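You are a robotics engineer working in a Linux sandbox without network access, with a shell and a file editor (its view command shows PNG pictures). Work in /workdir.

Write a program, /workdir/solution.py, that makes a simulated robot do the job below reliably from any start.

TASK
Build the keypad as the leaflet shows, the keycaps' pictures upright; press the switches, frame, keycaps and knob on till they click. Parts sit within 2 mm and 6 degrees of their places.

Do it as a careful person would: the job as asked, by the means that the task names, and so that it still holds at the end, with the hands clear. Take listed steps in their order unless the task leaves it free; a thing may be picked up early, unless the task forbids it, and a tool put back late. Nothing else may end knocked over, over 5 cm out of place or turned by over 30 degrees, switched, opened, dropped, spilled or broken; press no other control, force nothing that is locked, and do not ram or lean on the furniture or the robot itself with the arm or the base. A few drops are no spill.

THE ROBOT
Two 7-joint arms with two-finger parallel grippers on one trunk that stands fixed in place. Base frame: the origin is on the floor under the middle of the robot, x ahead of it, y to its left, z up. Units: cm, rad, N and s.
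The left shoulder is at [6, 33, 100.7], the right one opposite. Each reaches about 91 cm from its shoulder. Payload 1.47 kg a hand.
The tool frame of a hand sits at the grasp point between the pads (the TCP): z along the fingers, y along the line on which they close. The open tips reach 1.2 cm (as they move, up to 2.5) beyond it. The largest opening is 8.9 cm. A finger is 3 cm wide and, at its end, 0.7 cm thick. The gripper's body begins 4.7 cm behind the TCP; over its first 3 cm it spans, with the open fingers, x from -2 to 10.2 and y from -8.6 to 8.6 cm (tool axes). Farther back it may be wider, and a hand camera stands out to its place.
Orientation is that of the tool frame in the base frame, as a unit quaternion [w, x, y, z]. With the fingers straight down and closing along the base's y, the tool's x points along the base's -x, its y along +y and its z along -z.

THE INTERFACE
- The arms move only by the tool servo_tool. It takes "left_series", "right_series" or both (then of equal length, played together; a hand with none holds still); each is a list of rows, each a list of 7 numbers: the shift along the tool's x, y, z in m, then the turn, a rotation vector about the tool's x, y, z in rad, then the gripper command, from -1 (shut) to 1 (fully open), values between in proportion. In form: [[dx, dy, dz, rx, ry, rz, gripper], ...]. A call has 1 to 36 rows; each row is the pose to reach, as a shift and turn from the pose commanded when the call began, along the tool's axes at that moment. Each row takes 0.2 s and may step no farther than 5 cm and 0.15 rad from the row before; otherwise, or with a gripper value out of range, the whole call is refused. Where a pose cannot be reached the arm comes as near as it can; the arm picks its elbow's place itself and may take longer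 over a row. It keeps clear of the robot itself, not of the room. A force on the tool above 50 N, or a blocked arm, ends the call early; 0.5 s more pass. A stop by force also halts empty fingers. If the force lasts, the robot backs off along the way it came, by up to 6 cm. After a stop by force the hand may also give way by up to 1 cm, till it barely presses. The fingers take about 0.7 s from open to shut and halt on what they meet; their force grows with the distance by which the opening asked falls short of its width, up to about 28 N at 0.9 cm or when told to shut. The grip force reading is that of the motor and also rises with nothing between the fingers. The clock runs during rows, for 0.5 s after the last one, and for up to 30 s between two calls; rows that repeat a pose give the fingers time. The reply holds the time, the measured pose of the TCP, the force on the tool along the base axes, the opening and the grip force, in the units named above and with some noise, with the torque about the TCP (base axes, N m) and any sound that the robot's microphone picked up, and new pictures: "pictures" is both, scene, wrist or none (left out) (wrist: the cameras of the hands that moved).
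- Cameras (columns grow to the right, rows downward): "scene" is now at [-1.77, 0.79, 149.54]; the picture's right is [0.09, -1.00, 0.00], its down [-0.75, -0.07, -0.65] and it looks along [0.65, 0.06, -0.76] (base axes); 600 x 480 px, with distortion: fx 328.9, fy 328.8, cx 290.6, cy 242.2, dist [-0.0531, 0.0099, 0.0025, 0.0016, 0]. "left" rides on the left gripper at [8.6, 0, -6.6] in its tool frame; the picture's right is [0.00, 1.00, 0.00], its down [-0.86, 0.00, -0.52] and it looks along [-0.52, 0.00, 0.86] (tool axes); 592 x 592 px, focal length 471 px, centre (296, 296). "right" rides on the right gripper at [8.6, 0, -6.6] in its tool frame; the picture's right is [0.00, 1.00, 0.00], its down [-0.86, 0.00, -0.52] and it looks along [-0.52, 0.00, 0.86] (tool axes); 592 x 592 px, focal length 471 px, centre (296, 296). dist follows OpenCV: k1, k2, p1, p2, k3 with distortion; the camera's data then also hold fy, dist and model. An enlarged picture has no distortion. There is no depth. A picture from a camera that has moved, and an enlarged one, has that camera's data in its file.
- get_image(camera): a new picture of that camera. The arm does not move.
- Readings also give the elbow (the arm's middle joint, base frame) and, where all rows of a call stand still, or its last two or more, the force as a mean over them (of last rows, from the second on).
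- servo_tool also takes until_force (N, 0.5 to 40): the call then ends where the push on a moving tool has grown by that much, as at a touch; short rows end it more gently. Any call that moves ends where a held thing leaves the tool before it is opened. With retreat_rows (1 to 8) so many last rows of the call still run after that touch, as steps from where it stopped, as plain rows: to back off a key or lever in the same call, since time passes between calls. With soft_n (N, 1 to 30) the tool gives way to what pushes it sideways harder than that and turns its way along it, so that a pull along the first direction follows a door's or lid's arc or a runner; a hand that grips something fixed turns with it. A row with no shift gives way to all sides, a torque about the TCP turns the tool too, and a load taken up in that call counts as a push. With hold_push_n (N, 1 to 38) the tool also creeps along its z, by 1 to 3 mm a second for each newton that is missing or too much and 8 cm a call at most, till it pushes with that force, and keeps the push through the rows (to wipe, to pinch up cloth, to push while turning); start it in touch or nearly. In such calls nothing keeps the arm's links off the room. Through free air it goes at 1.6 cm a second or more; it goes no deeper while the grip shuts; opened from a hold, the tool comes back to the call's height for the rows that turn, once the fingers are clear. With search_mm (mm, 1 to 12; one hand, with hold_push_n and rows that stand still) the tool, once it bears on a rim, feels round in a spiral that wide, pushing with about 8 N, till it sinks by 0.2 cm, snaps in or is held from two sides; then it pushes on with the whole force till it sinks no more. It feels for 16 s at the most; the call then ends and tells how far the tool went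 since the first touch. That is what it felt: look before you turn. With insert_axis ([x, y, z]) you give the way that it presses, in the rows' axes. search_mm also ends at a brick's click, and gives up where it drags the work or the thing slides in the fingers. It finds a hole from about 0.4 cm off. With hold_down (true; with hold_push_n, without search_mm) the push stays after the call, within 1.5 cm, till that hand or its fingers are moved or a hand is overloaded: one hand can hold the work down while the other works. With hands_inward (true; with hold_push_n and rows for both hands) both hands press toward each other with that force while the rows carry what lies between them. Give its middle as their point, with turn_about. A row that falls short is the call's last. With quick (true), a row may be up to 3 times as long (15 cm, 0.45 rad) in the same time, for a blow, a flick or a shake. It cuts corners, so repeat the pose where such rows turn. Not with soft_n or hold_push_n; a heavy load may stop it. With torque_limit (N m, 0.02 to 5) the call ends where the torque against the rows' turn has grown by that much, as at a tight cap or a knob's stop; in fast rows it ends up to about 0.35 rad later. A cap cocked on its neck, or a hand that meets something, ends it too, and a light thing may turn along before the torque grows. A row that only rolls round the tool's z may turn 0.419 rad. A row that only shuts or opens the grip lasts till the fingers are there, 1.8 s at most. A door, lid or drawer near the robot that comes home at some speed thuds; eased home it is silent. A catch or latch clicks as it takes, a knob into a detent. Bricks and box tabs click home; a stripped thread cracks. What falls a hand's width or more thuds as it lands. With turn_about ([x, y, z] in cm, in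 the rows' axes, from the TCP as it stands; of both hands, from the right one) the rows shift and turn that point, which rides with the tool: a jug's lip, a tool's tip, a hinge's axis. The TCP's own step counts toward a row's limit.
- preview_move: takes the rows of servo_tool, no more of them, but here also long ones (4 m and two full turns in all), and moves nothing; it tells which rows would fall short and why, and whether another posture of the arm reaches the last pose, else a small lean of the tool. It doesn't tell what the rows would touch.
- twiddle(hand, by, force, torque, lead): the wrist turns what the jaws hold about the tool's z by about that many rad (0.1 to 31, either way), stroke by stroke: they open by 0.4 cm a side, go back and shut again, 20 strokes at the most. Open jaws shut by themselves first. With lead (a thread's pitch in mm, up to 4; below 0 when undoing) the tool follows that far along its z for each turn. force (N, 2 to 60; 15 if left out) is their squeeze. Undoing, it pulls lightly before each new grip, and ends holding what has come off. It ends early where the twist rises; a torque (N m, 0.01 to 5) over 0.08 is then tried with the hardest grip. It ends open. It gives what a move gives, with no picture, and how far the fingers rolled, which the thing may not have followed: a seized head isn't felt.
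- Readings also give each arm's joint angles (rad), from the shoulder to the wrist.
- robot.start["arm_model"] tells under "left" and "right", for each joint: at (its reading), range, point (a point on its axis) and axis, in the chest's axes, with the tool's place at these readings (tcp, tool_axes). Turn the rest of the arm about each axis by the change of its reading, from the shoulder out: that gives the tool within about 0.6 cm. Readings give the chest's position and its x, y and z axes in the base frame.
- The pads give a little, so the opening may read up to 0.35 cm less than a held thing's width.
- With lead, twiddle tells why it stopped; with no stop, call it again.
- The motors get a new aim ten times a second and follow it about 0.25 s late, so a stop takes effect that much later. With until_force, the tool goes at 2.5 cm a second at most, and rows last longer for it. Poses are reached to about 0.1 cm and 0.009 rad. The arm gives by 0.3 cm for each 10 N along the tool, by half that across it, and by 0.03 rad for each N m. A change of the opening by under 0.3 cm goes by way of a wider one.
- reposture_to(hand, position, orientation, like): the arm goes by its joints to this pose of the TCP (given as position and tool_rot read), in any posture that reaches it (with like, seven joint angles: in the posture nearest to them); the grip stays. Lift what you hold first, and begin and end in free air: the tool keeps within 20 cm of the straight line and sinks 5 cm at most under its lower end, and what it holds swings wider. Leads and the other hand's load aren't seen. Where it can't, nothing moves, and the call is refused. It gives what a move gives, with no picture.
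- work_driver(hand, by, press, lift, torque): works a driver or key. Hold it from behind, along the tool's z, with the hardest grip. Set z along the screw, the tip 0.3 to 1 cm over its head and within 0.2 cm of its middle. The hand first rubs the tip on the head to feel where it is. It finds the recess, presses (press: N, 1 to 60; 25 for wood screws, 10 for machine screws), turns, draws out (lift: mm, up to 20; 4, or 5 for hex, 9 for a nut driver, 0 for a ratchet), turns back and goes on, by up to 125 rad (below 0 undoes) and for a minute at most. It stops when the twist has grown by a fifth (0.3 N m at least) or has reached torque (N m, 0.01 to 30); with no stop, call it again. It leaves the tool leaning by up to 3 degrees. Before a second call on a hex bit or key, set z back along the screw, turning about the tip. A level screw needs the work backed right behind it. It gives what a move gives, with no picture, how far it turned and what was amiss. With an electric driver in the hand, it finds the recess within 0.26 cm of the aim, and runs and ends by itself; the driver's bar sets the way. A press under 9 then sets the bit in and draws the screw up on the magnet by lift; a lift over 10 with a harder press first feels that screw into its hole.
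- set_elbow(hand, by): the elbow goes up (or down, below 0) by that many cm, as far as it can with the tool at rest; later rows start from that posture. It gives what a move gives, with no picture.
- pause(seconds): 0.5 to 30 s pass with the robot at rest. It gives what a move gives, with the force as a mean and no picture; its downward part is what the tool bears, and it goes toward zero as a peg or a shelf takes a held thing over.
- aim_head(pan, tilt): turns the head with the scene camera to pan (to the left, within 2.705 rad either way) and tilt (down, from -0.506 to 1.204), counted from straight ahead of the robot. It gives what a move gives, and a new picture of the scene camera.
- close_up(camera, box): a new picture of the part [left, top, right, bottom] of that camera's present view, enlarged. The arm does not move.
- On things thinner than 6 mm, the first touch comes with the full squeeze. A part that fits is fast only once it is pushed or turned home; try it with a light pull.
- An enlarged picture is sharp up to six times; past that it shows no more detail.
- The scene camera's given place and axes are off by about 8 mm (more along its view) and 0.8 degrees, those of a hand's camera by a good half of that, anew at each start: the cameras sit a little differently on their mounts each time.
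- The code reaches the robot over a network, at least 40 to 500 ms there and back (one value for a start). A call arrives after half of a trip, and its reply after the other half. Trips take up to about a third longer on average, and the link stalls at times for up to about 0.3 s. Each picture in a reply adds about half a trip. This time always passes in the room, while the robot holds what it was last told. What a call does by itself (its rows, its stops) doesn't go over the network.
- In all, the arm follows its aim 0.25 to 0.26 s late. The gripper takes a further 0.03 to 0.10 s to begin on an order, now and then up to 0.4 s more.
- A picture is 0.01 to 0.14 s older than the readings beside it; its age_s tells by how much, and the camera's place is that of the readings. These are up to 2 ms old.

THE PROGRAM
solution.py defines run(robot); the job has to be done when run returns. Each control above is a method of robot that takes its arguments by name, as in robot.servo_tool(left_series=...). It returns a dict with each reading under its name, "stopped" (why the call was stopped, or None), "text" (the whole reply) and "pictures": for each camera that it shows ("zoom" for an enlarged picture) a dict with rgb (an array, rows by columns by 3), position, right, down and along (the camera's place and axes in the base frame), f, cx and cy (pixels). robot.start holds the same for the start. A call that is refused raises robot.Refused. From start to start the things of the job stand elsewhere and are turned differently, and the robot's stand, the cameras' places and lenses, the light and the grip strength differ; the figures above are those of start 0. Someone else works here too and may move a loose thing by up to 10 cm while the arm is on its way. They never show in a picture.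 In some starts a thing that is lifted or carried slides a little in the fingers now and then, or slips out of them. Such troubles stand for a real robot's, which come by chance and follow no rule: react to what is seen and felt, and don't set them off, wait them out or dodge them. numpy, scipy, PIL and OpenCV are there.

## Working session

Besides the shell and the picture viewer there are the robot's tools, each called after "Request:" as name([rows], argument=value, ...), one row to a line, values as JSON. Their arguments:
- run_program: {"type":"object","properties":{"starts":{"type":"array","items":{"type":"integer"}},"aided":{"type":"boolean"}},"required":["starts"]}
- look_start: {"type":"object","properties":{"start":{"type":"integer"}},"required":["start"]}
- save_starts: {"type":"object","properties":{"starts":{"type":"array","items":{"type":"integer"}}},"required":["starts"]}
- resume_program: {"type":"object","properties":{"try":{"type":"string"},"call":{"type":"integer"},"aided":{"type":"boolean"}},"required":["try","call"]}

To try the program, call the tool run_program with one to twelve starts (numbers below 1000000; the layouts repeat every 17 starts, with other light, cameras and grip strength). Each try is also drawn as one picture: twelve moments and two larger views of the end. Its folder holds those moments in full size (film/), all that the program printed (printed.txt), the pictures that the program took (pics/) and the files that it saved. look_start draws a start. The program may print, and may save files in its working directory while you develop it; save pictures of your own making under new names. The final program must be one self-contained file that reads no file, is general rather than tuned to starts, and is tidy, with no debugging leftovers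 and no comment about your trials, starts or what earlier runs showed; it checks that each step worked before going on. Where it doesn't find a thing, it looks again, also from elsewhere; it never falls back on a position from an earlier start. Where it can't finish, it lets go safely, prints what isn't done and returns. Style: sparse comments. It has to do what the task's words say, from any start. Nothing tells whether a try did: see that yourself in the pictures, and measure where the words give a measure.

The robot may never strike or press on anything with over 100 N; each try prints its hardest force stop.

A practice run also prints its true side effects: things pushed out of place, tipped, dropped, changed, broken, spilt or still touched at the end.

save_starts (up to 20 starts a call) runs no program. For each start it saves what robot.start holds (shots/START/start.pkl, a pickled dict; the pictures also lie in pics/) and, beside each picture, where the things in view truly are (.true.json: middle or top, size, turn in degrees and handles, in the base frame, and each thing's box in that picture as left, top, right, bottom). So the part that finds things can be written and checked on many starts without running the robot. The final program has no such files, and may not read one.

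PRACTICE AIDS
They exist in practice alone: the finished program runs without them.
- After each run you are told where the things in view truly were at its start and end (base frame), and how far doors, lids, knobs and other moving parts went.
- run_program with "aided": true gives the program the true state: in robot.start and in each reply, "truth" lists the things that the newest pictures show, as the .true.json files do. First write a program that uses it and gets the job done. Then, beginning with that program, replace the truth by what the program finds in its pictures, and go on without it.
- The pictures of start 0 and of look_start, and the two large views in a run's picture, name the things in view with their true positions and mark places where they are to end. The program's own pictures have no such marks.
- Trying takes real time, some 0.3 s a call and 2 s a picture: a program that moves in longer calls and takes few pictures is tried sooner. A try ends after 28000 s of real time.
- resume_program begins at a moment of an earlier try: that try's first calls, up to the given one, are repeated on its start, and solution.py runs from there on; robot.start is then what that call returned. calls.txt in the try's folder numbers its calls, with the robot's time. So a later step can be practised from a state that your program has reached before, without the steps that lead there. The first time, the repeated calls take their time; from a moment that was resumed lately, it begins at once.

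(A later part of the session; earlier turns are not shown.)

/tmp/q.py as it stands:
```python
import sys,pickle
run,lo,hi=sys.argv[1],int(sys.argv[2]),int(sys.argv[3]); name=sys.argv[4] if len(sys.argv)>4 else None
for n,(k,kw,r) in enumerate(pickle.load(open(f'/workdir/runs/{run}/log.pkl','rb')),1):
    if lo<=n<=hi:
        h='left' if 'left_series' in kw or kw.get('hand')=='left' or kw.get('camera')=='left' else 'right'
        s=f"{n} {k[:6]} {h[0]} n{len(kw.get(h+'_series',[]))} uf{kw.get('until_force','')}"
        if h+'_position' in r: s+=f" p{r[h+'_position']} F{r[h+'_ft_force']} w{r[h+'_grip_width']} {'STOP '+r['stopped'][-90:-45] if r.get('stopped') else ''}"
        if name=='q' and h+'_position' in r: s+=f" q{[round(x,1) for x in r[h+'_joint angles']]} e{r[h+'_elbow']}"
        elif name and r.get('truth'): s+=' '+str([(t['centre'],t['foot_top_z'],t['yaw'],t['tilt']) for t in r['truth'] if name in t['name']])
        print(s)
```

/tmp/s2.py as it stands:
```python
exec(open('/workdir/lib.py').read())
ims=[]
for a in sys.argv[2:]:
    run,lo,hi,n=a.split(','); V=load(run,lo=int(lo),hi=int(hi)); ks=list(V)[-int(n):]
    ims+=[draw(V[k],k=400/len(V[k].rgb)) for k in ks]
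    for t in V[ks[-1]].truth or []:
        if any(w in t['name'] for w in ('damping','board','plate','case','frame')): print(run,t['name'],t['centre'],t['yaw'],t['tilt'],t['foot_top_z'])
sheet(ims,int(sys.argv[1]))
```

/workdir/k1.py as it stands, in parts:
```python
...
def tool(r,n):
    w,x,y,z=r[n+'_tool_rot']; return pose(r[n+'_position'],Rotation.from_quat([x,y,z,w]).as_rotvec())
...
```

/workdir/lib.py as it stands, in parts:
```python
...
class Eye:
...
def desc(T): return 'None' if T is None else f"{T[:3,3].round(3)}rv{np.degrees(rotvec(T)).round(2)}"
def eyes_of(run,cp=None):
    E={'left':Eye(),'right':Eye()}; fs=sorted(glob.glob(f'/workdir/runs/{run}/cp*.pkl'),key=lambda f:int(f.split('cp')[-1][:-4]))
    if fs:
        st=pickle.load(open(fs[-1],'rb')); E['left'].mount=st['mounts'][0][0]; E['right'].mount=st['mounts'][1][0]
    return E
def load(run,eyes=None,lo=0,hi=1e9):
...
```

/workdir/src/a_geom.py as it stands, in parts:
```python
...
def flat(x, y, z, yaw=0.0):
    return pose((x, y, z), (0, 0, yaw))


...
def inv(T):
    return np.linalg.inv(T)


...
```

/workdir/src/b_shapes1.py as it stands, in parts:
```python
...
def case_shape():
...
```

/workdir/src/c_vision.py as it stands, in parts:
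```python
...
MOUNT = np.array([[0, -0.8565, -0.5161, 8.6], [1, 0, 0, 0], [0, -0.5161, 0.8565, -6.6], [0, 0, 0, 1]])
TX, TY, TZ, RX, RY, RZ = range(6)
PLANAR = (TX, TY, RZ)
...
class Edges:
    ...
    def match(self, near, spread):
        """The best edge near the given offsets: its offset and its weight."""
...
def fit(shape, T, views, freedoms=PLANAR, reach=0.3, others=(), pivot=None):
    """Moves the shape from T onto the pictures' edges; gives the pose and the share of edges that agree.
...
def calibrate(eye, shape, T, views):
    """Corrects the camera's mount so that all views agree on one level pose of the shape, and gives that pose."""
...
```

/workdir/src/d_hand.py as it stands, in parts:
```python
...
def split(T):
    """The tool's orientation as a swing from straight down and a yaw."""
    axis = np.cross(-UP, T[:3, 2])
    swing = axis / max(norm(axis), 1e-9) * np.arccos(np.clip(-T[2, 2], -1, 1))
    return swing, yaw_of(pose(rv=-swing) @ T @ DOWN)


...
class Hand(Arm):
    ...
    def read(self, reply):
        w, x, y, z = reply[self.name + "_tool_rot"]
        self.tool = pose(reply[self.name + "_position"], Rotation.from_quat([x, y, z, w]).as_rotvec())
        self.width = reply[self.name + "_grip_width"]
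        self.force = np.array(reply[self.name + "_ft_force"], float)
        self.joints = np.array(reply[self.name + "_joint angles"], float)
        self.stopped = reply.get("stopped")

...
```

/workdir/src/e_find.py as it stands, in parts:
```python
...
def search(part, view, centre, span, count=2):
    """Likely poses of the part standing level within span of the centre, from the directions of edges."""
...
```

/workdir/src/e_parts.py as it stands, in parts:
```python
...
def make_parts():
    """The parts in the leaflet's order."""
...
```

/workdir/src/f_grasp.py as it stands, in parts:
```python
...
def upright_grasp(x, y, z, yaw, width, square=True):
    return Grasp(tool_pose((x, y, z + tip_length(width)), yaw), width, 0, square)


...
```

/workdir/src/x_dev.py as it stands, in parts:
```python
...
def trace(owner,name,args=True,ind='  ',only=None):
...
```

```bash
cd /workdir; export OMP_NUM_THREADS=1; grep -n -B6 -A10 "not seen well" runs/029_start1/trace.txt | cut -c1-200 | head -50; grep -n -B8 -A6 "TROUBLE\|slid" runs/029_start4/trace.txt | grep -B8 -A3 "fit sight" | cut -c1-170 | head -5; cat runs/029_start4/printed.txt | head -30
```

```text
47-   camera [78.79 -7.68 72.  ]rv[ 0.   0.  -5.1]
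48-   screen [64.25 -1.19 72.  ]rv[ 0.   0.  78.2]
49-   chat [56.55 -8.42 72.  ]rv[  0.    0.  -51.4]
50-   exit [59.49 -4.65 72.  ]rv[ 0.   0.  94.6]
51-   knob [81.03  1.47 72.  ]rv[0. 0. 0.]
52-== cp 61 t 143.7 choose_site case
53:  set_camera 83 TROUBLE the case is not seen well enough to set the camera by it
54-== cp 86 t 199.8 g case
55-    find 104 case [79.58 -4.98 72.  ] 32 -> ([70.02 -6.01 72.  ]rv[ 0.   0.  89.7],0.856)
56-    find 104 case [79.58 -4.98 73.8 ] 32 -> ([69.17 -6.66 73.8 ]rv[ 0.   0.  89.7],0.496)
57-    find 104 case [79.58 -4.98 73.  ] 32 -> ([69.6  -5.88 73.  ]rv[ 0.  0. 90.],0.660)
58-    perch 113 -> ([69.99 -5.99 72.  ]rv[ 0.   0.  89.8],0.954)
59-  study 113 case [70.02 -6.01 72.  ] -> None
60-  locate 113 case -> None
61-== cp 113 t 274.9 choose_site case
62-  set_camera 136 -> .
63-== cp 136 t 330.7 place_case case
500-    find 1154 frame [74.23 -1.31 72.  ] 32 -> ([60.94  2.96 72.  ]rv[ 0.   0.  90.3],0.434)
501-    find 1154 frame [74.23 -1.31 73.8 ] 32 -> ([60.5   2.77 73.8 ]rv[ 0.   0.  91.1],0.398)
502-    find 1154 frame [74.23 -1.31 73.  ] 32 -> ([60.64  2.88 73.  ]rv[ 0.  0. 90.],0.486)
503-    find 1154 frame [70.05 13.48 72.  ] 32 -> ([60.8   3.64 72.  ]rv[ 0.  0. 91.],0.442)
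504-    find 1154 frame [70.05 13.48 73.8 ] 32 -> ([60.53  2.87 73.8 ]rv[ 0.   0.  91.5],0.573)
drop pad 163
forced
drop board 391
forced
the left hand did not get through (stopped in row 14 (left hand): the held thing left the tool; the commanded pose is now the measured one)
drop switch 596
forced
the right hand did not get through (stopped in row 2 (right hand): the held thing left the tool; the commanded pose is now the measured one)
the right hand did not get through (stopped in row 1 (right hand): the held thing left the tool; the commanded pose is now the measured one)
drop switch 820
forced
the switch has slid in the fingers
drop frame 1057
forced
the frame is not where it was
the frame is not where it was
the frame has slid in the fingers
the frame has slid in the fingers
the frame is not where it was
Not finished: the frame could not be fitted. Not fitted: frame, microphone, camera, screen, chat, exit, knob.
calls 1263 cpu 468
```

```bash
cd /workdir; export OMP_NUM_THREADS=1; cat > /tmp/pr.py <<'E'
import glob,re,sys
for f in sorted(sum((glob.glob(f'/workdir/runs/{n}_*/trace.txt') for n in sys.argv[1:]),[])):
    cur=''; L=open(f).read().split('\n')
    for i,l in enumerate(L):
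        if l.startswith('== cp'): cur=l
        if re.search(r'# \d+ servo_tool uf(8|18) ',l) and 'snap' not in l and 'click' not in l:
            print(f.split('/')[-2],cur[3:]); 
            for m in L[i:i+4]:
                if m.startswith('=='): break
                print('    ',re.sub(r'M\[.*?\]|servo_tool|stopped in row.*','',m.strip())[:230])
E
python3 /tmp/pr.py 025 029 | head -70; grep -c "snap" runs/025_*/trace.txt | head -3; grep -h "uf8\|uf18" runs/025_start104/trace.txt | cut -c1-260 | head -4
```

```text
025_start106 cp 627 t 1250.6 install knob
     # 646  uf8 z6.35 F[-0.7, 0.5, 0.3]  w2.09
     # 647  ufNone z5.31 F[0.5, -1.2, 3.2]  w2.09 / the right tool went since the first touch: [-0.32, 0.06, -1.0] / heard: snap / 
     truth case(-0.1,-0.1,z0.0-1.7,y-0,t0) pad(0.0,-0.1,z0.5-0.7,y-0,t0) board(-0.1,-0.1,z0.7-3.0,y-0,t0) plate(-0.1,-0.0,z1.4-1.7,y-0,t0) switch(-5.2,-0.1,z1.2-2.9,y179,t0) keycap(-5.2,-0.1,z2.4-3.6,y-0,t0) switch(0.5,0.0,z1.2-2.9,y17
     fit see_keypad [-0.06 -0.05  0.  ]rv[ 0.   0.  -0.1] 0.59
025_start110 cp 471 t 813.1 install frame
     # 492  uf8 z4.24 F[-1.0, 0.3, 0.6]  w5.37
     # 493  ufNone z3.90 F[0.9, 0.5, 1.0]  w5.37 / the left tool went since the first touch: [-0.06, -0.29, -0.32] / heard: snap / 
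     truth case(0.1,-0.0,z0.0-1.7,y1,t0) pad(0.1,-0.0,z0.5-0.7,y1,t0) board(-0.0,0.0,z0.7-3.0,y1,t0) plate(-0.0,0.0,z1.4-1.7,y1,t0) switch(2.5,0.0,z1.2-2.8,y-89,t0) switch(-1.3,0.0,z1.2-2.8,y-179,t0) switch(0.7,0.0,z1.2-2.8,y180,t0) sw
029_start11 cp 538 t 1158.0 install switch
     # 559  uf18 z4.70 F[-0.5, -0.7, 2.3]  w1.53
     # 560  ufNone z4.25 F[0.7, 0.7, 0.9]  w1.53 / the right tool went since the first touch: [-0.31, -0.29, -0.45] / heard: snap / 
029_start12 cp 965 t 1992.1 install frame
     # 984  uf8 z4.15 F[0.0, -2.1, 1.2]  w5.38
     # 985  ufNone z4.08 F[-2.2, 1.1, 9.0]  w5.38 / the left tool went since the first touch: [-0.22, 0.89, -0.04]
     # 992  uf30 z5.21 F[0.2, 0.0, -0.5]  w3.22
     # 993  uf30 z5.03 F[-0.6, 1.5, 3.2]  w3.22
029_start12 cp 1021 t 2116.0 install frame
     # 1042  uf8 z4.58 F[-2.1, 1.0, 0.8]  w5.42
     # 1043  ufNone z4.28 F[-0.6, -0.4, 0.4]  w5.42 / the left tool went since the first touch: [-0.1, 0.1, -0.3] / heard: snap / 
     truth case(-0.1,0.0,z0.0-1.7,y-0,t0) pad(-0.1,0.0,z0.5-0.7,y-0,t0) board(-0.1,0.0,z0.7-3.0,y1,t0) plate(-0.0,0.1,z1.4-1.7,y-0,t0) switch(2.5,0.1,z1.2-2.8,y-0,t0) switch(-1.3,0.1,z1.2-2.8,y-90,t0) switch(-5.2,0.1,z1.3-2.9,y178,t1) 
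runs/025_start102/trace.txt:12
runs/025_start103/trace.txt:12
runs/025_start104/trace.txt:12
      # 265 servo_tool uf18 z4.55 F[0.7, -0.8, 0.9] M[-0.02, 0.01, 0.0] w1.56 / heard: snap
      # 319 servo_tool uf18 z4.33 F[-0.1, -1.0, 0.9] M[0.01, 0.01, -0.01] w1.56 / heard: snap
      # 346 servo_tool uf18 z4.44 F[-0.8, -0.4, 0.2] M[-0.05, 0.01, 0.01] w1.55 / heard: snap
      # 370 servo_tool uf18 z4.30 F[-0.8, 1.2, 2.7] M[-0.01, -0.04, 0.01] w1.57 / heard: snap
```

```bash
cd /workdir; export OMP_NUM_THREADS=1; sed -n 33,40p runs/029_start1/trace.txt | cut -c1-150;  python3 /tmp/q.py 029_start1 55 86 case | cut -c1-170; python3 /tmp/s2.py 3 029_start1,62,83,6
```

```text
    recognise 60 -> (knob,knob,[81.03  1.47 72.  ]rv[0. 0. 0.],0.958)
    recognise 61 -> (exit,exit,[59.49 -4.65 72.  ]rv[ 0.   0.  94.6],0.967)
mount [-0.16  0.45  1.03]rv[-0.1 -0.2  0.4]
   case [69.99 -5.99 72.  ]rv[ -0.   -0.  -90.2]
   pad [57.49 18.14 73.8 ]rv[ 0.   0.  91.4]
   board [64.49 18.26 73.8 ]rv[  0.    0.  -88.6]
   plate [72.   18.45 73.8 ]rv[  0.    0.  -88.7]
   switch [52.01 -9.91 72.  ]rv[ 0.   0.  32.9]
55 close_ r n0 uf [([70.0, -6.0, 72.9], [72.0, 73.7], -90.0, 0)]
56 close_ r n0 uf [([70.0, -6.0, 72.9], [72.0, 73.7], -90.0, 0)]
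57 servo_ r n9 uf p[51.39, -3.81, 100.04] F[0.7, -0.3, 0.0] w8.88  [([70.0, -6.0, 72.9], [72.0, 73.7], -90.0, 0)]
58 close_ r n0 uf [([70.0, -6.0, 72.9], [72.0, 73.7], -90.0, 0)]
59 close_ r n0 uf [([70.0, -6.0, 72.9], [72.0, 73.7], -90.0, 0)]
60 close_ r n0 uf [([70.0, -6.0, 72.9], [72.0, 73.7], -90.0, 0)]
61 close_ r n0 uf [([70.0, -6.0, 72.9], [72.0, 73.7], -90.0, 0)]
62 repost r n0 uf p[52.38, -16.58, 104.0] F[-0.3, -0.3, -0.5] w8.88  [([70.0, -6.0, 72.9], [72.0, 73.7], -90.0, 0)]
63 repost r n0 uf p[50.02, -29.01, 105.98] F[0.4, -0.2, 0.5] w8.88  [([70.0, -6.0, 72.9], [72.0, 73.7], -90.0, 0)]
64 repost l n0 uf p[58.19, 17.29, 98.37] F[0.1, 0.1, 0.7] w8.9  [([70.0, -6.0, 72.9], [72.0, 73.7], -90.0, 0)]
65 repost l n0 uf p[51.32, -3.75, 93.98] F[-0.5, -0.9, 0.3] w8.9  [([70.0, -6.0, 72.9], [72.0, 73.7], -90.0, 0)]
66 servo_ l n8 uf p[67.33, -1.52, 83.01] F[1.0, -0.3, 0.3] w8.9  [([70.0, -6.0, 72.9], [72.0, 73.7], -90.0, 0)]
67 servo_ l n3 uf p[67.44, -1.56, 82.03] F[-0.3, 0.5, 0.0] w8.9  [([70.0, -6.0, 72.9], [72.0, 73.7], -90.0, 0)]
68 get_im l n0 uf [([70.0, -6.0, 72.9], [72.0, 73.7], -90.0, 0)]
69 servo_ l n3 uf p[67.45, -1.56, 82.92] F[-0.1, -0.8, -0.2] w8.9  [([70.0, -6.0, 72.9], [72.0, 73.7], -90.0, 0)]
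70 servo_ l n10 uf p[65.32, -3.09, 88.08] F[-0.3, -0.1, -1.2] w8.9  [([70.0, -6.0, 72.9], [72.0, 73.7], -90.0, 0)]
71 get_im l n0 uf [([70.0, -6.0, 72.9], [72.0, 73.7], -90.0, 0)]
72 servo_ l n10 uf p[64.97, -5.74, 82.97] F[-0.5, -0.2, 1.2] w8.9  [([70.0, -6.0, 72.9], [72.0, 73.7], -90.0, 0)]
73 servo_ l n3 uf p[64.91, -5.77, 81.98] F[-0.8, -0.4, -0.5] w8.9  [([70.0, -6.0, 72.9], [72.0, 73.7], -90.0, 0)]
74 get_im l n0 uf [([70.0, -6.0, 72.9], [72.0, 73.7], -90.0, 0)]
75 servo_ l n3 uf p[64.9, -5.71, 83.04] F[-0.4, 0.4, -0.2] w8.9  [([70.0, -6.0, 72.9], [72.0, 73.7], -90.0, 0)]
76 servo_ l n11 uf p[66.58, -0.97, 88.03] F[0.8, -0.7, -0.4] w8.9  [([70.0, -6.0, 72.9], [72.0, 73.7], -90.0, 0)]
77 get_im l n0 uf [([70.0, -6.0, 72.9], [72.0, 73.7], -90.0, 0)]
78 servo_ l n10 uf p[66.13, -3.7, 83.01] F[0.2, 0.0, -0.1] w8.9  [([70.0, -6.0, 72.9], [72.0, 73.7], -90.0, 0)]
79 servo_ l n3 uf p[66.15, -3.58, 82.09] F[-0.5, 0.1, 0.9] w8.9  [([70.0, -6.0, 72.9], [72.0, 73.7], -90.0, 0)]
80 get_im l n0 uf [([70.0, -6.0, 72.9], [72.0, 73.7], -90.0, 0)]
81 servo_ l n3 uf p[66.19, -3.56, 82.97] F[0.2, -0.5, 0.3] w8.9  [([70.0, -6.0, 72.9], [72.0, 73.7], -90.0, 0)]
82 servo_ l n10 uf p[64.11, -5.11, 87.96] F[-1.5, 0.4, 0.2] w8.9  [([70.0, -6.0, 72.9], [72.0, 73.7], -90.0, 0)]
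83 get_im l n0 uf [([70.0, -6.0, 72.9], [72.0, 73.7], -90.0, 0)]
84 servo_ l n4 uf p[64.11, -5.11, 87.96] F[0.5, -0.5, 0.9] w8.9  [([70.0, -6.0, 72.9], [72.0, 73.7], -90.0, 0)]
85 servo_ l n4 uf p[64.01, -5.18, 88.5] F[-0.1, 0.0, -0.4] w8.9  [([70.0, -6.0, 72.9], [72.0, 73.7], -90.0, 0)]
86 servo_ l n6 uf p[64.05, -5.19, 92.58] F[0.1, 0.6, -0.7] w8.9  [([70.0, -6.0, 72.9], [72.0, 73.7], -90.0, 0)]
029_start1 keypad case [70.0, -6.0, 72.9] -90.0 0 [72.0, 73.7]
029_start1 damping pad [57.4, 18.1, 73.9] -88.0 0 [73.8, 74.0]
029_start1 circuit board [64.4, 18.3, 74.9] -88.0 0 [73.8, 76.0]
029_start1 brass plate [71.9, 18.5, 73.9] -88.0 0 [73.8, 74.1]
029_start1 top frame [80.7, 18.7, 74.2] -88.0 0 [73.8, 74.7]
```

```bash
cd /workdir; export OMP_NUM_THREADS=1; cat > /tmp/c1.py <<'E'
exec(open('/workdir/lib.py').read())
run='029_start1'; E=eyes_of(run); print('final left',desc(inv(MOUNT)@E['left'].mount))
eye=Eye(); V=load(run,{'left':eye,'right':eye},66,83); views=list(V.values()); shape=case_shape(); T=flat(69.99,-5.99,72,np.radians(-90.2))
fw=fit_widely
def fit_widely(*a,**k):
    r=fw(*a,**k); print('   ',desc(inv(a[1])@r[0]),round(r[1],2)); return r
try: print(desc(calibrate(eye,shape,T,views)),desc(inv(MOUNT)@eye.mount))
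except Trouble as e: print(e,desc(inv(MOUNT)@eye.mount))
E
python3 /tmp/c1.py
```

```text
final left [-0.024  0.026 -0.238]rv[ 0.16 -0.13 -0.11]
    [-0.038  0.168 -0.187]rv[ 0.    0.   -0.08] 0.94
    [-0.154  0.035 -0.173]rv[0.  0.  0.1] 0.83
    [-0.096 -0.111 -0.206]rv[ 0.    0.   -0.01] 0.93
    [ 0.033 -0.128 -0.136]rv[0.   0.   0.02] 0.99
    [ 0.159 -0.074 -0.141]rv[ 0.    0.   -0.02] 0.93
    [ 0.156  0.102 -0.14 ]rv[0.   0.   0.07] 0.95
    [-0.016 -0.018  0.021]rv[0.   0.   0.01] 0.97
    [ 0.005 -0.004  0.017]rv[0.   0.   0.11] 0.83
    [ 0.395 -0.013  0.017]rv[ 0.    0.   -0.08] 0.83
    [-0.042  0.011  0.015]rv[0.   0.   0.01] 0.99
    [-0.002 -0.013 -0.   ]rv[ 0.    0.   -0.04] 0.93
    [0.015 0.008 0.008]rv[0.   0.   0.02] 0.96
    [-0.017 -0.017  0.02 ]rv[0.   0.   0.01] 0.97
    [ 0.004 -0.003  0.016]rv[0.   0.   0.11] 0.83
    [ 0.394 -0.013  0.017]rv[ 0.    0.   -0.08] 0.83
    [-0.043  0.011  0.014]rv[0. 0. 0.] 0.99
    [-0.002 -0.014 -0.002]rv[ 0.    0.   -0.04] 0.93
    [0.015 0.008 0.006]rv[0.   0.   0.01] 0.96
    [-0.017 -0.017  0.02 ]rv[0.   0.   0.01] 0.97
    [ 0.004 -0.003  0.016]rv[0.   0.   0.11] 0.83
    [ 0.394 -0.013  0.017]rv[ 0.    0.   -0.08] 0.83
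    [-0.043  0.011  0.014]rv[0. 0. 0.] 0.99
    [-0.002 -0.014 -0.002]rv[ 0.    0.   -0.04] 0.93
    [0.015 0.008 0.006]rv[0.   0.   0.01] 0.96
    [-0.017 -0.017  0.02 ]rv[0.   0.   0.01] 0.97
    [ 0.004 -0.003  0.016]rv[0.   0.   0.11] 0.83
    [ 0.394 -0.013  0.017]rv[ 0.    0.   -0.08] 0.83
    [-0.043  0.011  0.014]rv[0. 0. 0.] 0.99
    [-0.002 -0.014 -0.002]rv[ 0.    0.   -0.04] 0.93
    [0.015 0.008 0.006]rv[0.   0.   0.01] 0.96
    [-0.017 -0.017  0.02 ]rv[0.   0.   0.01] 0.97
    [ 0.004 -0.003  0.016]rv[0.   0.   0.11] 0.83
    [ 0.394 -0.013  0.017]rv[ 0.    0.   -0.08] 0.83
    [-0.043  0.011  0.014]rv[0. 0. 0.] 0.99
    [-0.002 -0.014 -0.002]rv[ 0.    0.   -0.04] 0.93
    [0.015 0.008 0.006]rv[0.   0.   0.01] 0.96
    [-0.017 -0.017  0.02 ]rv[0.   0.   0.01] 0.97
    [ 0.004 -0.003  0.016]rv[0.   0.   0.11] 0.83
    [ 0.394 -0.013  0.017]rv[ 0.    0.   -0.08] 0.83
    [-0.043  0.011  0.014]rv[0. 0. 0.] 0.99
    [-0.002 -0.014 -0.002]rv[ 0.    0.   -0.04] 0.93
    [0.015 0.008 0.006]rv[0.   0.   0.01] 0.96
    [-0.017 -0.017  0.02 ]rv[0.   0.   0.01] 0.97
    [ 0.004 -0.003  0.016]rv[0.   0.   0.11] 0.83
    [ 0.394 -0.013  0.017]rv[ 0.    0.   -0.08] 0.83
    [-0.043  0.011  0.014]rv[0. 0. 0.] 0.99
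    [-0.002 -0.014 -0.002]rv[ 0.    0.   -0.04] 0.93
    [0.015 0.008 0.006]rv[0.   0.   0.01] 0.96
the case is not seen well enough to set the camera by it [ 0.043 -0.036 -0.221]rv[-0.02 -0.39  0.22]
```

View /workdir/v/a.png

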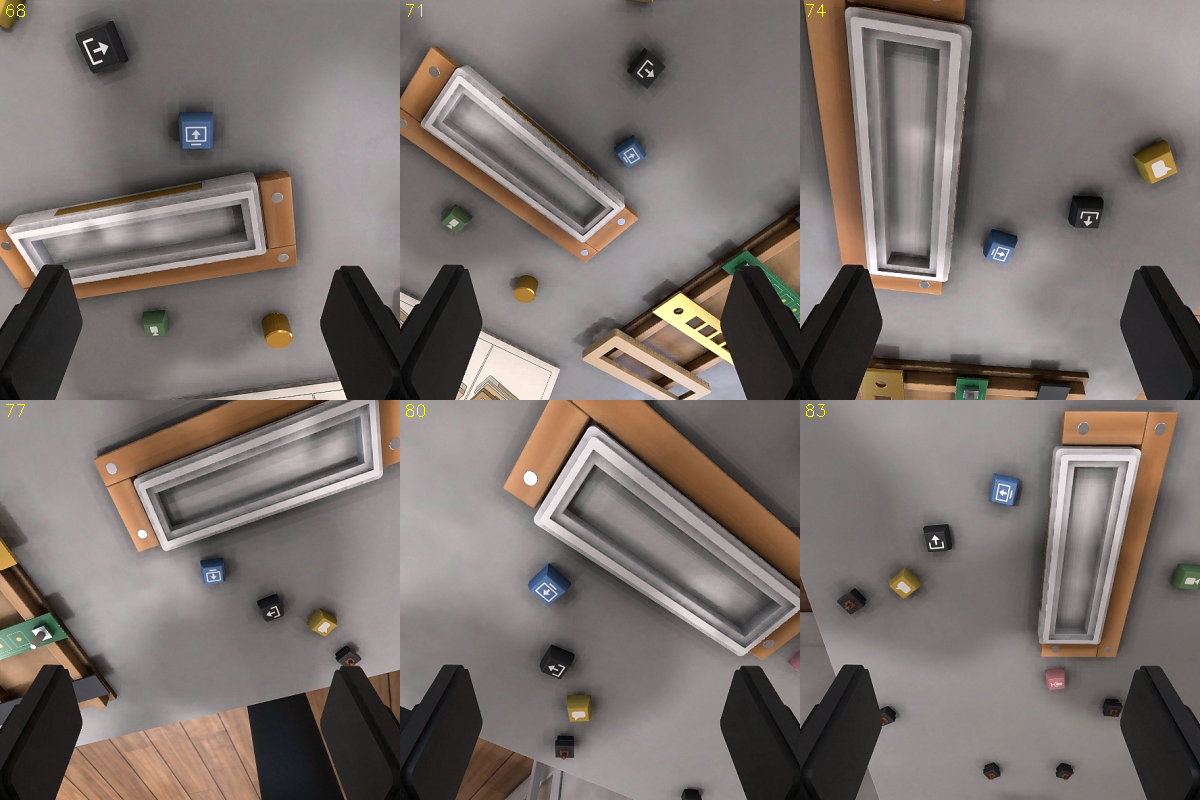

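```bash
cd /workdir; export OMP_NUM_THREADS=1; sed -n 376,416p runs/029_start12/trace.txt | grep -v settle | cut -c1-200;  python3 /tmp/q.py 029_start12 983 985 case | cut -c1-220; python3 /tmp/q.py 029_start12 1040 1043 case | cut -c1-220;python3 /tmp/q.py 029_start12 1040 1043 frame | cut -c1-220; python3 /tmp/s2.py 2 029_start12,970,976,1 029_start12,1021,1040,1;  grep -h "fit see_keypad" runs/025_*/trace.txt runs/029_*/trace.txt | sed 's/[][]/ /g; s/rv//' | awk '{x=$3<0?-$3:$3; if(x>0.2)print}' | head -40; grep -h "fit see_keypad" runs/025_*/trace.txt runs/029_*/trace.txt | wc -l
```

```text
== cp 965 t 1992.1 install frame
    refit 968 -> ([63.3   8.77 72.  ]rv[ -0.   -0.  -91.4],0.873)
  confirm 968 frame [63.24  8.78 72.  ]rv[ -0.   -0.  -91.5] -> None
  take 971 frame 2.809 L [63.24  8.78 72.  ]rv[ -0.   -0.  -91.5] G(w5.39,l0.00) -> None
    fit sight [0.1  0.02 0.  ]rv[ 0.   0.  -0.4] 0.74
    fit see_keypad [-0.09 -0.01  0.  ]rv[ 0.  0. -0.] 0.77
  line_up 983 -> ([52.72  3.72 75.93]rv[ 118.3 -135.6   -0. ],.)
      # 984 servo_tool uf8 z4.15 F[0.0, -2.1, 1.2] M[-0.12, 0.0, -0.03] w5.38
      # 985 servo_tool ufNone z4.08 F[-2.2, 1.1, 9.0] M[-0.23, 0.2, -0.07] w5.38 / the left tool went since the first touch: [-0.22, 0.89, -0.04]
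      # 992 servo_tool uf30 z5.21 F[0.2, 0.0, -0.5] M[0.04, -0.01, -0.01] w3.22
      # 993 servo_tool uf30 z5.03 F[-0.6, 1.5, 3.2] M[-0.05, 0.0, -0.01] w3.22
  feel 993 0 0 2.340 30 3.200 -> 0.223
== cp 996 t 2067.2 install frame
  draw_away 996 frame -> False
    refit 1001 -> ([52.36  3.44 73.66]rv[ -0.   -0.  -97.8],0.658)
  confirm 1001 frame [52.73  3.62 73.66]rv[ -0.   -0.  -98.2] -> None
  take 1005 frame 1.620 L [52.73  3.62 73.66]rv[ -0.   -0.  -98.2] G(w5.39,l0.00) -> None
  free_place 1005 G(w5.39,l0.00) -1.139 -> [62.46  4.78 74.51]rv[129.3 125.2   0. ]
  lower 1010 [62.46  4.78 74.51]rv[129.3 125.2   0. ] -> 0.203
== cp 1013 t 2100.6 install frame
    refit 1018 -> ([62.57  4.72 72.  ]rv[ -0.   -0.  -91.8],0.623)
    find 1018 frame [62.45  4.73 72.  ] 1.500 -> ([62.6   5.96 72.  ]rv[ 0.   0.  88.2],0.853)
  confirm 1018 TROUBLE the frame has moved
  take 1018 TROUBLE the frame has moved
== cp 1021 t 2116.0 install frame
    refit 1025 -> ([62.61  6.   72.  ]rv[ -0.   -0.  -91.8],0.830)
    find 1025 frame [62.6   5.96 72.  ] 1.500 -> ([62.61  6.   72.  ]rv[ 0.   0.  88.2],0.830)
  confirm 1025 frame [62.6   5.96 72.  ]rv[ -0.   -0.  -91.8] -> None
  take 1028 frame 0.801 L [62.6   5.96 72.  ]rv[ -0.   -0.  -91.8] G(w5.39,l0.00) -> None
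    fit sight [-0.04 -0.08 -0.  ]rv[-0.  -0.   0.1] 0.46
    fit sight [ 0.02 -0.02 -0.17]rv[-0.  -0.  -0.2] 0.49
    fit see_keypad [-0.12 -0.31  0.  ]rv[0.  0.  0.5] 0.72
  line_up 1041 -> ([52.55  3.81 76.08]rv[135.4 118.6  -0. ],.)
      # 1042 servo_tool uf8 z4.58 F[-2.1, 1.0, 0.8] M[-0.03, 0.08, 0.02] w5.42
      # 1043 servo_tool ufNone z4.28 F[-0.6, -0.4, 0.4] M[-0.01, 0.03, 0.06] w5.42 / the left tool went since the first touch: [-0.1, 0.1, -0.3] / heard: snap / stopped in row 4 (left hand): it sank a
    truth case(-0.1,0.0,z0.0-1.7,y-0,t0) pad(-0.1,0.0,z0.5-0.7,y-0,t0) board(-0.1,0.0,z0.7-3.0,y1,t0) plate(-0.0,0.1,z1.4-1.7,y-0,t0) switch(2.5,0.1,z1.2-2.8,y-0,t0) switch(-1.3,0.1,z1.2-2.8,y-90,t0) 
983 servo_ l n3 uf p[52.73, 3.74, 76.52] F[0.3, -0.2, -0.6] w5.38  [([52.7, 3.6, 72.9], [72.0, 73.7], -98.0, 0)]
984 servo_ l n21 uf8 p[52.77, 3.7, 76.15] F[0.0, -2.1, 1.2] w5.38 STOP  as was asked; the commanded pose now lies on [([52.7, 3.6, 72.9], [72.0, 73.7], -98.0, 0)]
985 servo_ l n4 uf p[52.57, 4.62, 76.08] F[-2.2, 1.1, 9.0] w5.38  [([52.4, 3.9, 72.9], [72.0, 73.7], -98.0, 0)]
1040 servo_ l n3 uf p[52.53, 3.88, 76.6] F[-2.5, 0.2, 0.7] w5.42  [([52.4, 3.8, 72.9], [72.0, 73.7], -98.0, 0)]
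1041 servo_ l n3 uf p[52.55, 3.86, 76.59] F[-2.0, 1.4, 0.9] w5.42  [([52.4, 3.8, 72.9], [72.0, 73.7], -98.0, 0)]
1042 servo_ l n21 uf8 p[52.54, 3.88, 76.58] F[-2.1, 1.0, 0.8] w5.42 STOP  as was asked; the commanded pose now lies on [([52.4, 3.8, 72.9], [72.0, 73.7], -98.0, 0)]
1043 servo_ l n4 uf p[52.46, 3.96, 76.28] F[-0.6, -0.4, 0.4] w5.42 STOP ank and bears again, or is held from two side [([52.5, 3.9, 72.9], [72.0, 73.7], -98.0, 0)]
1040 servo_ l n3 uf p[52.53, 3.88, 76.6] F[-2.5, 0.2, 0.7] w5.42  [([52.5, 3.8, 74.2], [73.7, 74.7], -97.0, 0)]
1041 servo_ l n3 uf p[52.55, 3.86, 76.59] F[-2.0, 1.4, 0.9] w5.42  [([52.5, 3.8, 74.2], [73.7, 74.7], -97.0, 0)]
1042 servo_ l n21 uf8 p[52.54, 3.88, 76.58] F[-2.1, 1.0, 0.8] w5.42 STOP  as was asked; the commanded pose now lies on [([52.5, 3.8, 74.2], [73.7, 74.7], -97.0, 0)]
1043 servo_ l n4 uf p[52.46, 3.96, 76.28] F[-0.6, -0.4, 0.4] w5.42 STOP ank and bears again, or is held from two side [([52.5, 3.9, 73.9], [73.5, 74.4], -98.0, 0)]
029_start12 keypad case [52.7, 3.6, 72.9] -98.0 0 [72.0, 73.7]
029_start12 damping pad [52.8, 3.7, 72.6] -98.0 0 [72.5, 72.7]
029_start12 circuit board [52.7, 3.6, 73.9] -98.0 0 [72.7, 75.0]
029_start12 brass plate [52.8, 3.6, 73.6] -98.0 0 [73.4, 73.7]
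029_start12 top frame [59.6, 3.5, 79.7] -99.0 0 [79.2, 80.2]
029_start12 keypad case [52.4, 3.9, 72.9] -98.0 0 [72.0, 73.7]
029_start12 damping pad [52.5, 3.9, 72.6] -98.0 0 [72.5, 72.7]
029_start12 circuit board [52.5, 3.9, 73.9] -97.0 0 [72.7, 75.0]
029_start12 brass plate [52.5, 3.8, 73.6] -98.0 0 [73.4, 73.7]
029_start12 top frame [59.9, 3.5, 79.5] -98.0 0 [79.0, 79.9]
    fit see_keypad  0.26 0.01 0.    0.  0.  0.3  0.93
    fit see_keypad   0.25 -0.06  0.    0.  0.  0.2  0.88
332
```

View /workdir/v/a.png

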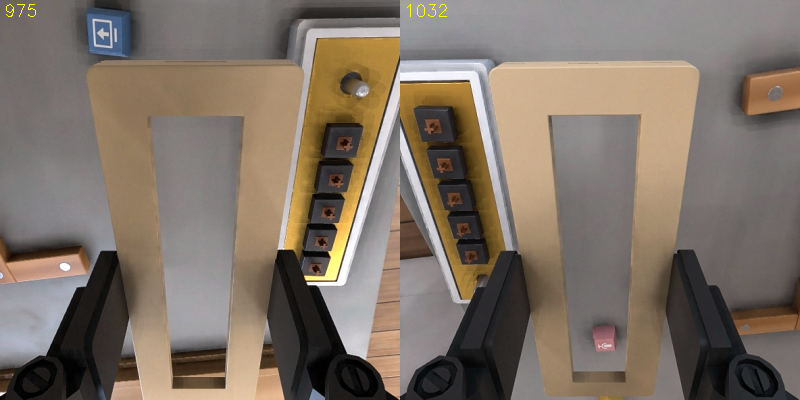

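```bash
cd /workdir; export OMP_NUM_THREADS=1; cat > /tmp/h1.py <<'E'
exec(open('/workdir/lib.py').read())
import re
parts={p.name:p for p in make_parts()}
def jobs(run):
    L=open(f'/workdir/runs/{run}/trace.txt').read().split('\n'); out=[]
    for i,l in enumerate(L):
        m=re.match(r'  take (\d+) (pad|board|plate|frame) ',l)
        if m and 'TROUBLE' not in l and L[i+1].startswith('    fit sight'): out.append((int(m[1]),m[2],L[i+1]))
    return out
for run in sys.argv[2:]:
    J=[j for j in jobs(run) if j[1] in sys.argv[1]]
    if not J: continue
    V=load(run)
    for n,name,l in J:
        v=V[min(k for k in V if k>n)]; p=parts[name]; x,z,w=p.grip
        best=None
        for yaw in ((0,) if name=='board' else (0,np.pi)):
            E=v.tool@inv(upright_grasp(x,0,z,yaw,w).tool); T,a=fit(p.shape,E,[v],PLANAR,0.25)
            if best is None or a>best[1]: best=(T,a,E)
            if p.period<4: break
        T,a,E=best; T2,a2=fit(p.shape,T,[v],(TZ,RY,TX,TY,RZ,RX),0.2); T3,a3=fit(p.shape,T,[v],(TZ,RY,TX,TY,RZ),0.2)
        print(run[4:],v.n,name,desc(inv(E)@T),f'{a:.2f} |',desc(inv(T)@T2),f'{a2:.2f} |',desc(inv(T)@T3),f'{a3:.2f}',flush=True)
E
python3 /tmp/h1.py frame $(ls runs | grep "^025_\|^029_") | sed 's/  */ /g'
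```

```text
start102 441 frame [-0.041 -0.01 -0. ]rv[ 0. 0. -0.13] 0.88 | [ 0.042 0.002 -0.019]rv[ 0.18 0.18 -0.01] 0.86 | [ 0.042 0.001 -0.02 ]rv[-0. 0.18 -0.01] 0.85
start103 407 frame [-0.012 -0.009 0. ]rv[-0. 0. 0.15] 0.76 | [ 0.004 -0.001 -0.009]rv[-0.17 0.14 -0. ] 0.81 | [ 0.005 -0. -0.01 ]rv[-0. 0.13 0.01] 0.81
start104 431 frame [0.195 0.023 0. ]rv[ 0. 0. -0.19] 0.73 | [-0.163 -0.011 0.05 ]rv[-1.23 -0.37 -0.08] 0.88 | [-0.16 -0.007 0.044]rv[ 0. -0.42 -0.05] 0.88
start105 363 frame [-0.035 0.012 0. ]rv[-0. 0. -0.15] 0.79 | [-0.006 0.001 0.008]rv[0.28 0.53 0.03] 0.82 | [-0.007 0. 0.009]rv[0. 0.53 0.04] 0.80
start106 437 frame [0.042 0.027 0. ]rv[-0. -0. -0.28] 0.66 | [ 0.013 -0.005 -0.096]rv[-0.15 0.02 0.08] 0.84 | [ 0.013 -0.005 -0.097]rv[0. 0.01 0.09] 0.85
start108 449 frame [ 0.003 -0.007 0. ]rv[0. 0. 0.07] 0.75 | [ 0.005 0.002 -0.029]rv[-1.02 0.08 -0.05] 0.80 | [ 0.003 0.002 -0.025]rv[ 0. 0.1 -0.01] 0.81
start109 401 frame [-0.073 -0.008 0. ]rv[ 0. 0. -0.13] 0.66 | [ 0.117 -0.01 -0.062]rv[ 0.2 -0.02 0.16] 0.87 | [ 0.117 -0.011 -0.062]rv[-0. -0.03 0.15] 0.87
start110 462 frame [-0.091 0.023 0. ]rv[ 0. -0. -0.12] 0.63 | [ 0.013 -0.01 -0.091]rv[-0.46 0.09 -0.05] 0.85 | [ 0.013 -0.009 -0.092]rv[-0. 0.11 -0.03] 0.85
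start110 483 frame [0.059 0.012 0. ]rv[ 0. -0. -0.17] 0.82 | [ 0.032 -0.001 -0.039]rv[ 0.26 -0.14 -0. ] 0.85 | [ 0.032 -0.002 -0.038]rv[-0. -0.14 -0. ] 0.85
start111 417 frame [ 0.013 -0.023 -0. ]rv[-0. 0. -0.08] 0.65 | [0. 0. 0.011]rv[-0.32 -0.2 -0.03] 0.79 | [-0.001 -0. 0.014]rv[ 0. -0.18 -0. ] 0.79
start114 481 frame [ 0.042 -0.002 0. ]rv[-0. 0. 0.25] 0.73 | [-0.012 -0.003 -0.032]rv[-0.11 0.63 0. ] 0.85 | [-0.012 -0.003 -0.033]rv[-0. 0.62 0.01] 0.85
start11 1047 frame [ 0.015 -0.022 -0. ]rv[ 0. -0. -0.15] 0.85 | [-0.004 0.011 0.034]rv[0.44 0.06 0.07] 0.86 | [-0.004 0.011 0.034]rv[0. 0.05 0.06] 0.86
start12 975 frame [-0.115 -0.021 0. ]rv[ 0. 0. -0.37] 0.65 | [ 0.12 0.001 -0.078]rv[-0.25 -0.12 0.04] 0.88 | [ 0.119 0.001 -0.077]rv[-0. -0.11 0.05] 0.89
start12 1032 frame [-0.082 -0.085 0. ]rv[-0. 0. 0.2] 0.43 | [ 0.12 0.014 -0.235]rv[0.28 1.22 0.14] 0.69 | [ 0.118 0.011 -0.231]rv[0. 1.26 0.14] 0.67
```

```bash
cd /workdir; export OMP_NUM_THREADS=1; sed -i 's/,desc(inv(T)@T2),f.{a2:.2f} |.,desc(inv(T)@T3)/,desc(inv(E)@T3)/; s/T2,a2=fit(p.shape,T,\[v\],(TZ,RY,TX,TY,RZ,RX),0.2); //' /tmp/h1.py; python3 /tmp/h1.py pad,board,plate $(ls runs | grep "^025_") | sed 's/  */ /g' | sort -k3,3 -s
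```

```text
start102 178 board [0.061 0.013 0. ]rv[ 0. -0. -0.25] 0.98 | [ 0.071 0.014 -0.025]rv[-0. -0.13 -0.24] 0.41
start103 189 board [ 0.016 -0.03 -0. ]rv[-0. -0. 0.27] 0.89 | [ 0.053 -0.025 -0.084]rv[ 0. -0.37 0.28] 0.32
start104 178 board [0.046 0.019 0. ]rv[ 0. -0. -0.09] 0.97 | [ 0.04 0.019 -0.001]rv[-0. -0.19 -0.1 ] 0.48
start105 139 board [0.057 0.009 0. ]rv[-0. 0. 0.02] 0.98 | [ 0.061 0.009 -0.029]rv[ 0. -0.37 0.02] 0.39
start106 169 board [-0.064 0.022 -0. ]rv[ 0. 0. -0.34] 0.74 | [-0.004 0.029 -0.125]rv[-0. -0.25 -0.06] 0.40
start107 198 board [-0.04 0.024 0. ]rv[-0. 0. -0.26] 0.91 | [ 0.019 0.025 -0.113]rv[-0. -0.45 -0.35] 0.37
start108 174 board [-0.105 0.025 -0. ]rv[ 0. -0. -0.39] 0.96 | [-0.085 0.027 -0.045]rv[-0. -0.28 -0.41] 0.42
start109 170 board [ 0.122 -0.01 0. ]rv[ 0. 0. -0.07] 0.97 | [ 0.116 -0.01 0.001]rv[-0. -0.13 -0.07] 0.41
start110 179 board [0.002 0.073 0. ]rv[-0. 0. -0.64] 0.96 | [ 0.02 0.072 -0.058]rv[-0. -0.57 -0.65] 0.38
start111 182 board [-0. -0.024 -0. ]rv[-0. -0. 0.1] 0.97 | [-0.005 -0.024 0.008]rv[-0. 0. 0.1] 0.32
start114 187 board [-0.049 -0.028 0. ]rv[-0. 0. 0.38] 0.84 | [-0.015 -0.028 -0.08 ]rv[-0. 0.11 0.38] 0.42
start115 132 board [0.012 0.03 0. ]rv[-0. -0. -0.51] 0.96 | [ 0.042 0.033 -0.076]rv[-0. -0.51 -0.53] 0.47
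start102 137 pad [ 0.047 -0.008 -0. ]rv[-0. 0. 0.3] 0.83 | [ 0.036 -0.01 0.109]rv[ 0. -0.31 0.28] 0.45
start103 140 pad [0.116 0.001 0. ]rv[ 0. 0. -0.03] 0.82 | [0.106 0. 0.022]rv[-0. -0.17 -0.04] 0.29
start104 135 pad [ 0.072 0.016 -0. ]rv[-0. -0. -0.19] 0.99 | [0.033 0.011 0.086]rv[ 0. 0.4 -0.21] 0.50
start105 99 pad [0.067 0.003 0. ]rv[-0. 0. -0.33] 0.88 | [0.014 0.008 0.077]rv[ 0. 0.22 -0.41] 0.25
start106 128 pad [0.083 0.014 0. ]rv[ 0. -0. -0.38] 0.84 | [0.053 0.021 0.108]rv[-0. -0.03 -0.41] 0.51
start107 154 pad [ 0.016 -0.013 0. ]rv[-0. -0. 0.34] 0.82 | [ 0.033 -0.014 0.003]rv[ 0. -0.49 0.34] 0.39
start108 143 pad [ 0.009 -0.007 0. ]rv[0. 0. 0.21] 0.83 | [-0.016 -0.014 0.097]rv[ 0. -0.11 0.07] 0.43
start109 130 pad [-0.102 -0.022 0. ]rv[0. 0. 0.25] 0.83 | [-0.063 -0.021 0.017]rv[-0. 0.35 0.24] 0.42
start110 131 pad [0.027 0.018 0. ]rv[ 0. -0. -0.53] 0.85 | [ 0.043 0.017 -0.004]rv[ 0. 0.1 -0.53] 0.42
start111 128 pad [ 0.039 -0.027 -0. ]rv[-0. 0. -0.12] 0.85 | [ 0.057 -0.024 -0.048]rv[-0. -0.31 -0.11] 0.30
start114 144 pad [ 0.2 0.001 -0. ]rv[-0. 0. -0.07] 0.66 | [0.006 0.004 0.084]rv[-0. -0.21 -0.06] 0.45
start115 97 pad [ 0.114 -0.012 0. ]rv[ 0. -0. -0.13] 0.83 | [ 0.009 -0.013 0.034]rv[-0. -0.24 -0.14] 0.48
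start102 227 plate [0.01 0.012 0. ]rv[0. 0. 0.15] 0.76 | [-0.028 0.012 -0.059]rv[-0. 0.2 0.13] 0.81
start103 226 plate [-0.111 -0.006 0. ]rv[ 0. -0. 0.01] 0.82 | [-0.124 -0.005 -0.032]rv[-0. 0.07 0.01] 0.80
start104 218 plate [0.007 0.002 0. ]rv[ 0. -0. -0.13] 0.77 | [-0.032 -0.005 -0.033]rv[-0. 0.1 -0.15] 0.78
start105 175 plate [ 0.007 0.005 -0. ]rv[-0. 0. -0.07] 0.88 | [ 0.025 0.007 -0.05 ]rv[ 0. -0.17 -0.18] 0.89
start106 206 plate [-0.042 -0.022 0. ]rv[-0. 0. -0.29] 0.62 | [-0.001 -0.025 0.096]rv[-0. -0.05 -0.51] 0.84
start108 215 plate [-0.047 0.009 0. ]rv[-0. -0. 0.13] 0.60 | [-0.059 0.01 -0.018]rv[-0. 0.44 0.12] 0.76
start109 205 plate [0.003 0.013 0. ]rv[ 0. -0. -0.22] 0.69 | [-0.02 0.017 -0.041]rv[ 0. 0.57 -0.18] 0.81
start110 220 plate [ 0.034 -0.025 0. ]rv[-0. 0. -0.1] 0.79 | [ 0.012 -0.019 -0.066]rv[ 0. 0.51 -0.05] 0.82
start111 230 plate [-0.035 0.021 -0. ]rv[ 0. 0. -0.09] 0.66 | [-0.047 0.022 -0.033]rv[ 0. 0.52 -0.1 ] 0.76
start114 253 plate [ 0.111 -0.02 0. ]rv[ 0. 0. -0.14] 0.51 | [ 0.01 -0.007 -0.167]rv[0. 0.22 0.06] 0.79
```

```bash
cd /workdir; export OMP_NUM_THREADS=1; grep "== cp\|TROUBLE\|perch\|free_place\|grope" runs/029_start11/trace.txt | cut -c1-140 | head -90; python3 - <<'E'
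import pickle
last=None
for n,(k,kw,r) in enumerate(pickle.load(open('/workdir/runs/029_start11/log.pkl','rb')),1):
    for t in r.get('truth') or []:
        if t['name']=='parts rest':
            s=(t['centre'],t['yaw'],t['size'] if 'size' in t else None)
            if s!=last: print(n,s)
            last=s
E
```

```text
== cp 76 t 152.6 choose_site case
== cp 99 t 195.5 place_case case
== cp 120 t 244.0 install pad
== cp 136 t 270.8 g pad
    perch 158 -> ([56.6  10.65 72.  ]rv[ 0.  0. 32.],0.936)
== cp 158 t 323.9 install pad
== cp 198 t 397.0 install board
== cp 220 t 440.1 g board
    perch 241 -> ([62.2 26.6 72.3]rv[   2.9    1.6 -112.2],0.908)
== cp 241 t 488.7 install board
  free_place 247 G(w1.21,l0.00) -1.845 -> [53.44  8.02 74.74]rv[161.5  79.4   0. ]
  lower 248 TROUBLE the left hand did not arrive (stopped in row 6 (left hand): the held thing left the tool; the commanded pose is now the 
== cp 252 t 515.7 g board
    perch 273 -> ([62.52 26.35 72.27]rv[   3.4    0.8 -110. ],0.931)
== cp 273 t 564.4 install board
  free_place 279 G(w1.21,l0.00) -1.803 -> [54.32  8.86 74.71]rv[159.8  82.8   0. ]
== cp 287 t 596.8 install board
== cp 317 t 646.9 install plate
  confirm 321 TROUBLE the plate is not where it was
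  take 321 TROUBLE the plate is not where it was
== cp 324 t 659.3 g plate
    perch 343 -> ([72.35 32.09 73.8 ]rv[  -0.    -0.  -138.9],0.869)
== cp 343 t 698.0 install plate
== cp 360 t 760.9 g plate
    perch 381 -> ([57.85  2.01 73.  ]rv[   5.8  -48.5 -159.6],0.935)
== cp 381 t 814.9 install plate
== cp 393 t 852.1 g plate
    perch 414 -> ([57.84  2.22 72.  ]rv[  -0.    -0.  -166.4],0.944)
== cp 414 t 896.6 install plate
  free_place 422 G(w3.61,l0.00) -2.368 -> [61.66 12.62 74.44]rv[176.6  34.6   0. ]
== cp 430 t 933.1 install plate
== cp 446 t 958.6 g plate
    perch 468 -> ([57.78  1.2  72.  ]rv[  -0.    -0.  -167.5],0.867)
== cp 468 t 1004.7 install plate
  free_place 476 G(w3.61,l0.00) -2.373 -> [55.17  9.99 74.44]rv[176.7  34.2   0. ]
== cp 484 t 1062.9 install plate
== cp 538 t 1158.0 install switch
== cp 563 t 1208.1 install switch
  confirm 567 TROUBLE the switch has moved
  take 567 TROUBLE the switch has moved
== cp 570 t 1221.6 install switch
== cp 580 t 1243.9 g switch
== cp 596 t 1278.4 install switch
== cp 611 t 1302.9 g switch
  free_place 644 G(w1.61,l0.00) 0 -> [60.85 -9.57 75.38]rv[175.9  36.5   0.1]
  grope 667 switch [60.24 -2.68 75.47] -> None
== cp 667 t 1429.1 install switch
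== cp 690 t 1468.6 install switch
  free_place 704 G(w1.56,l0.85) 1.688 -> [67.03 13.65 74.76]rv[159.4 -15.   72.1]
== cp 713 t 1518.6 install switch
== cp 736 t 1555.8 install switch
== cp 753 t 1585.9 g switch
  free_place 786 G(w1.60,l0.00) 0 -> [59.89 -9.49 74.77]rv[-176.2  -36.6   -0.4]
  grope 809 switch [56.39 -2.09 75.57] -> None
== cp 809 t 1718.0 install switch
== cp 827 t 1749.9 install switch
  confirm 831 TROUBLE the switch is not where it was
  take 831 TROUBLE the switch is not where it was
== cp 834 t 1760.9 g switch
== cp 853 t 1804.0 install switch
  free_place 860 G(w1.56,l0.85) 0.919 -> [ 69.08 -16.18  74.76]rv[152.9 -30.9  69.2]
== cp 869 t 1838.2 install switch
== cp 886 t 1867.8 install frame
  confirm 896 TROUBLE the frame is not where it was
  take 896 TROUBLE the frame is not where it was
== cp 899 t 1894.5 g frame
    perch 919 -> ([78.13 25.48 73.8 ]rv[ 0.   0.  40.8],0.973)
== cp 919 t 1938.7 install frame
== cp 934 t 1979.5 install frame
  take 945 TROUBLE the frame is not gripped as it should be
== cp 948 t 2005.3 g frame
    perch 968 -> ([64.51 25.63 73.08]rv[ 0.9 -8.2 67.5],0.909)
== cp 968 t 2057.3 install frame
  free_place 974 G(w5.44,l0.00) -1.833 -> [59.72 11.37 74.56]rv[-161.1  -78.8   12.1]
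== cp 982 t 2092.7 install frame
== cp 998 t 2117.4 g frame
    perch 1019 -> ([56.86  3.   72.  ]rv[ 0.   0.  16.6],0.960)
== cp 1019 t 2162.0 install frame
  free_place 1027 G(w1.45,l0.00) -2.319 -> [58.05 13.27 74.92]rv[175.7  38.9   0. ]
== cp 1035 t 2199.0 install frame
== cp 1062 t 2244.8 install microphone
== cp 1081 t 2279.2 g microphone
== cp 1097 t 2311.2 install microphone
== cp 1115 t 2340.2 install camera
== cp 1133 t 2374.7 g camera
  free_place 1164 G(w1.78,l0.00) 0 -> [60.86 -9.56 76.51]rv[176.   36.3  -0.1]
  lower 1165 TROUBLE the right hand did not arrive (stopped in row 3 (right hand): the held thing left the tool; the commanded pose is now t
  grope 1165 TROUBLE the right hand did not arrive (stopped in row 3 (right hand): the held thing left the tool; the commanded pose is now t
  locate 1165 TROUBLE the right hand did not arrive (stopped in row 3 (right hand): the held thing left the tool; the commanded pose is now 
== cp 1169 t 2448.8 g camera
7 ([66.9, 24.6, 72.9], -114.0, [11.0, 31.0, 1.8])
214 ([70.8, 34.1, 72.9], -139.0, [11.0, 31.0, 1.8])
```

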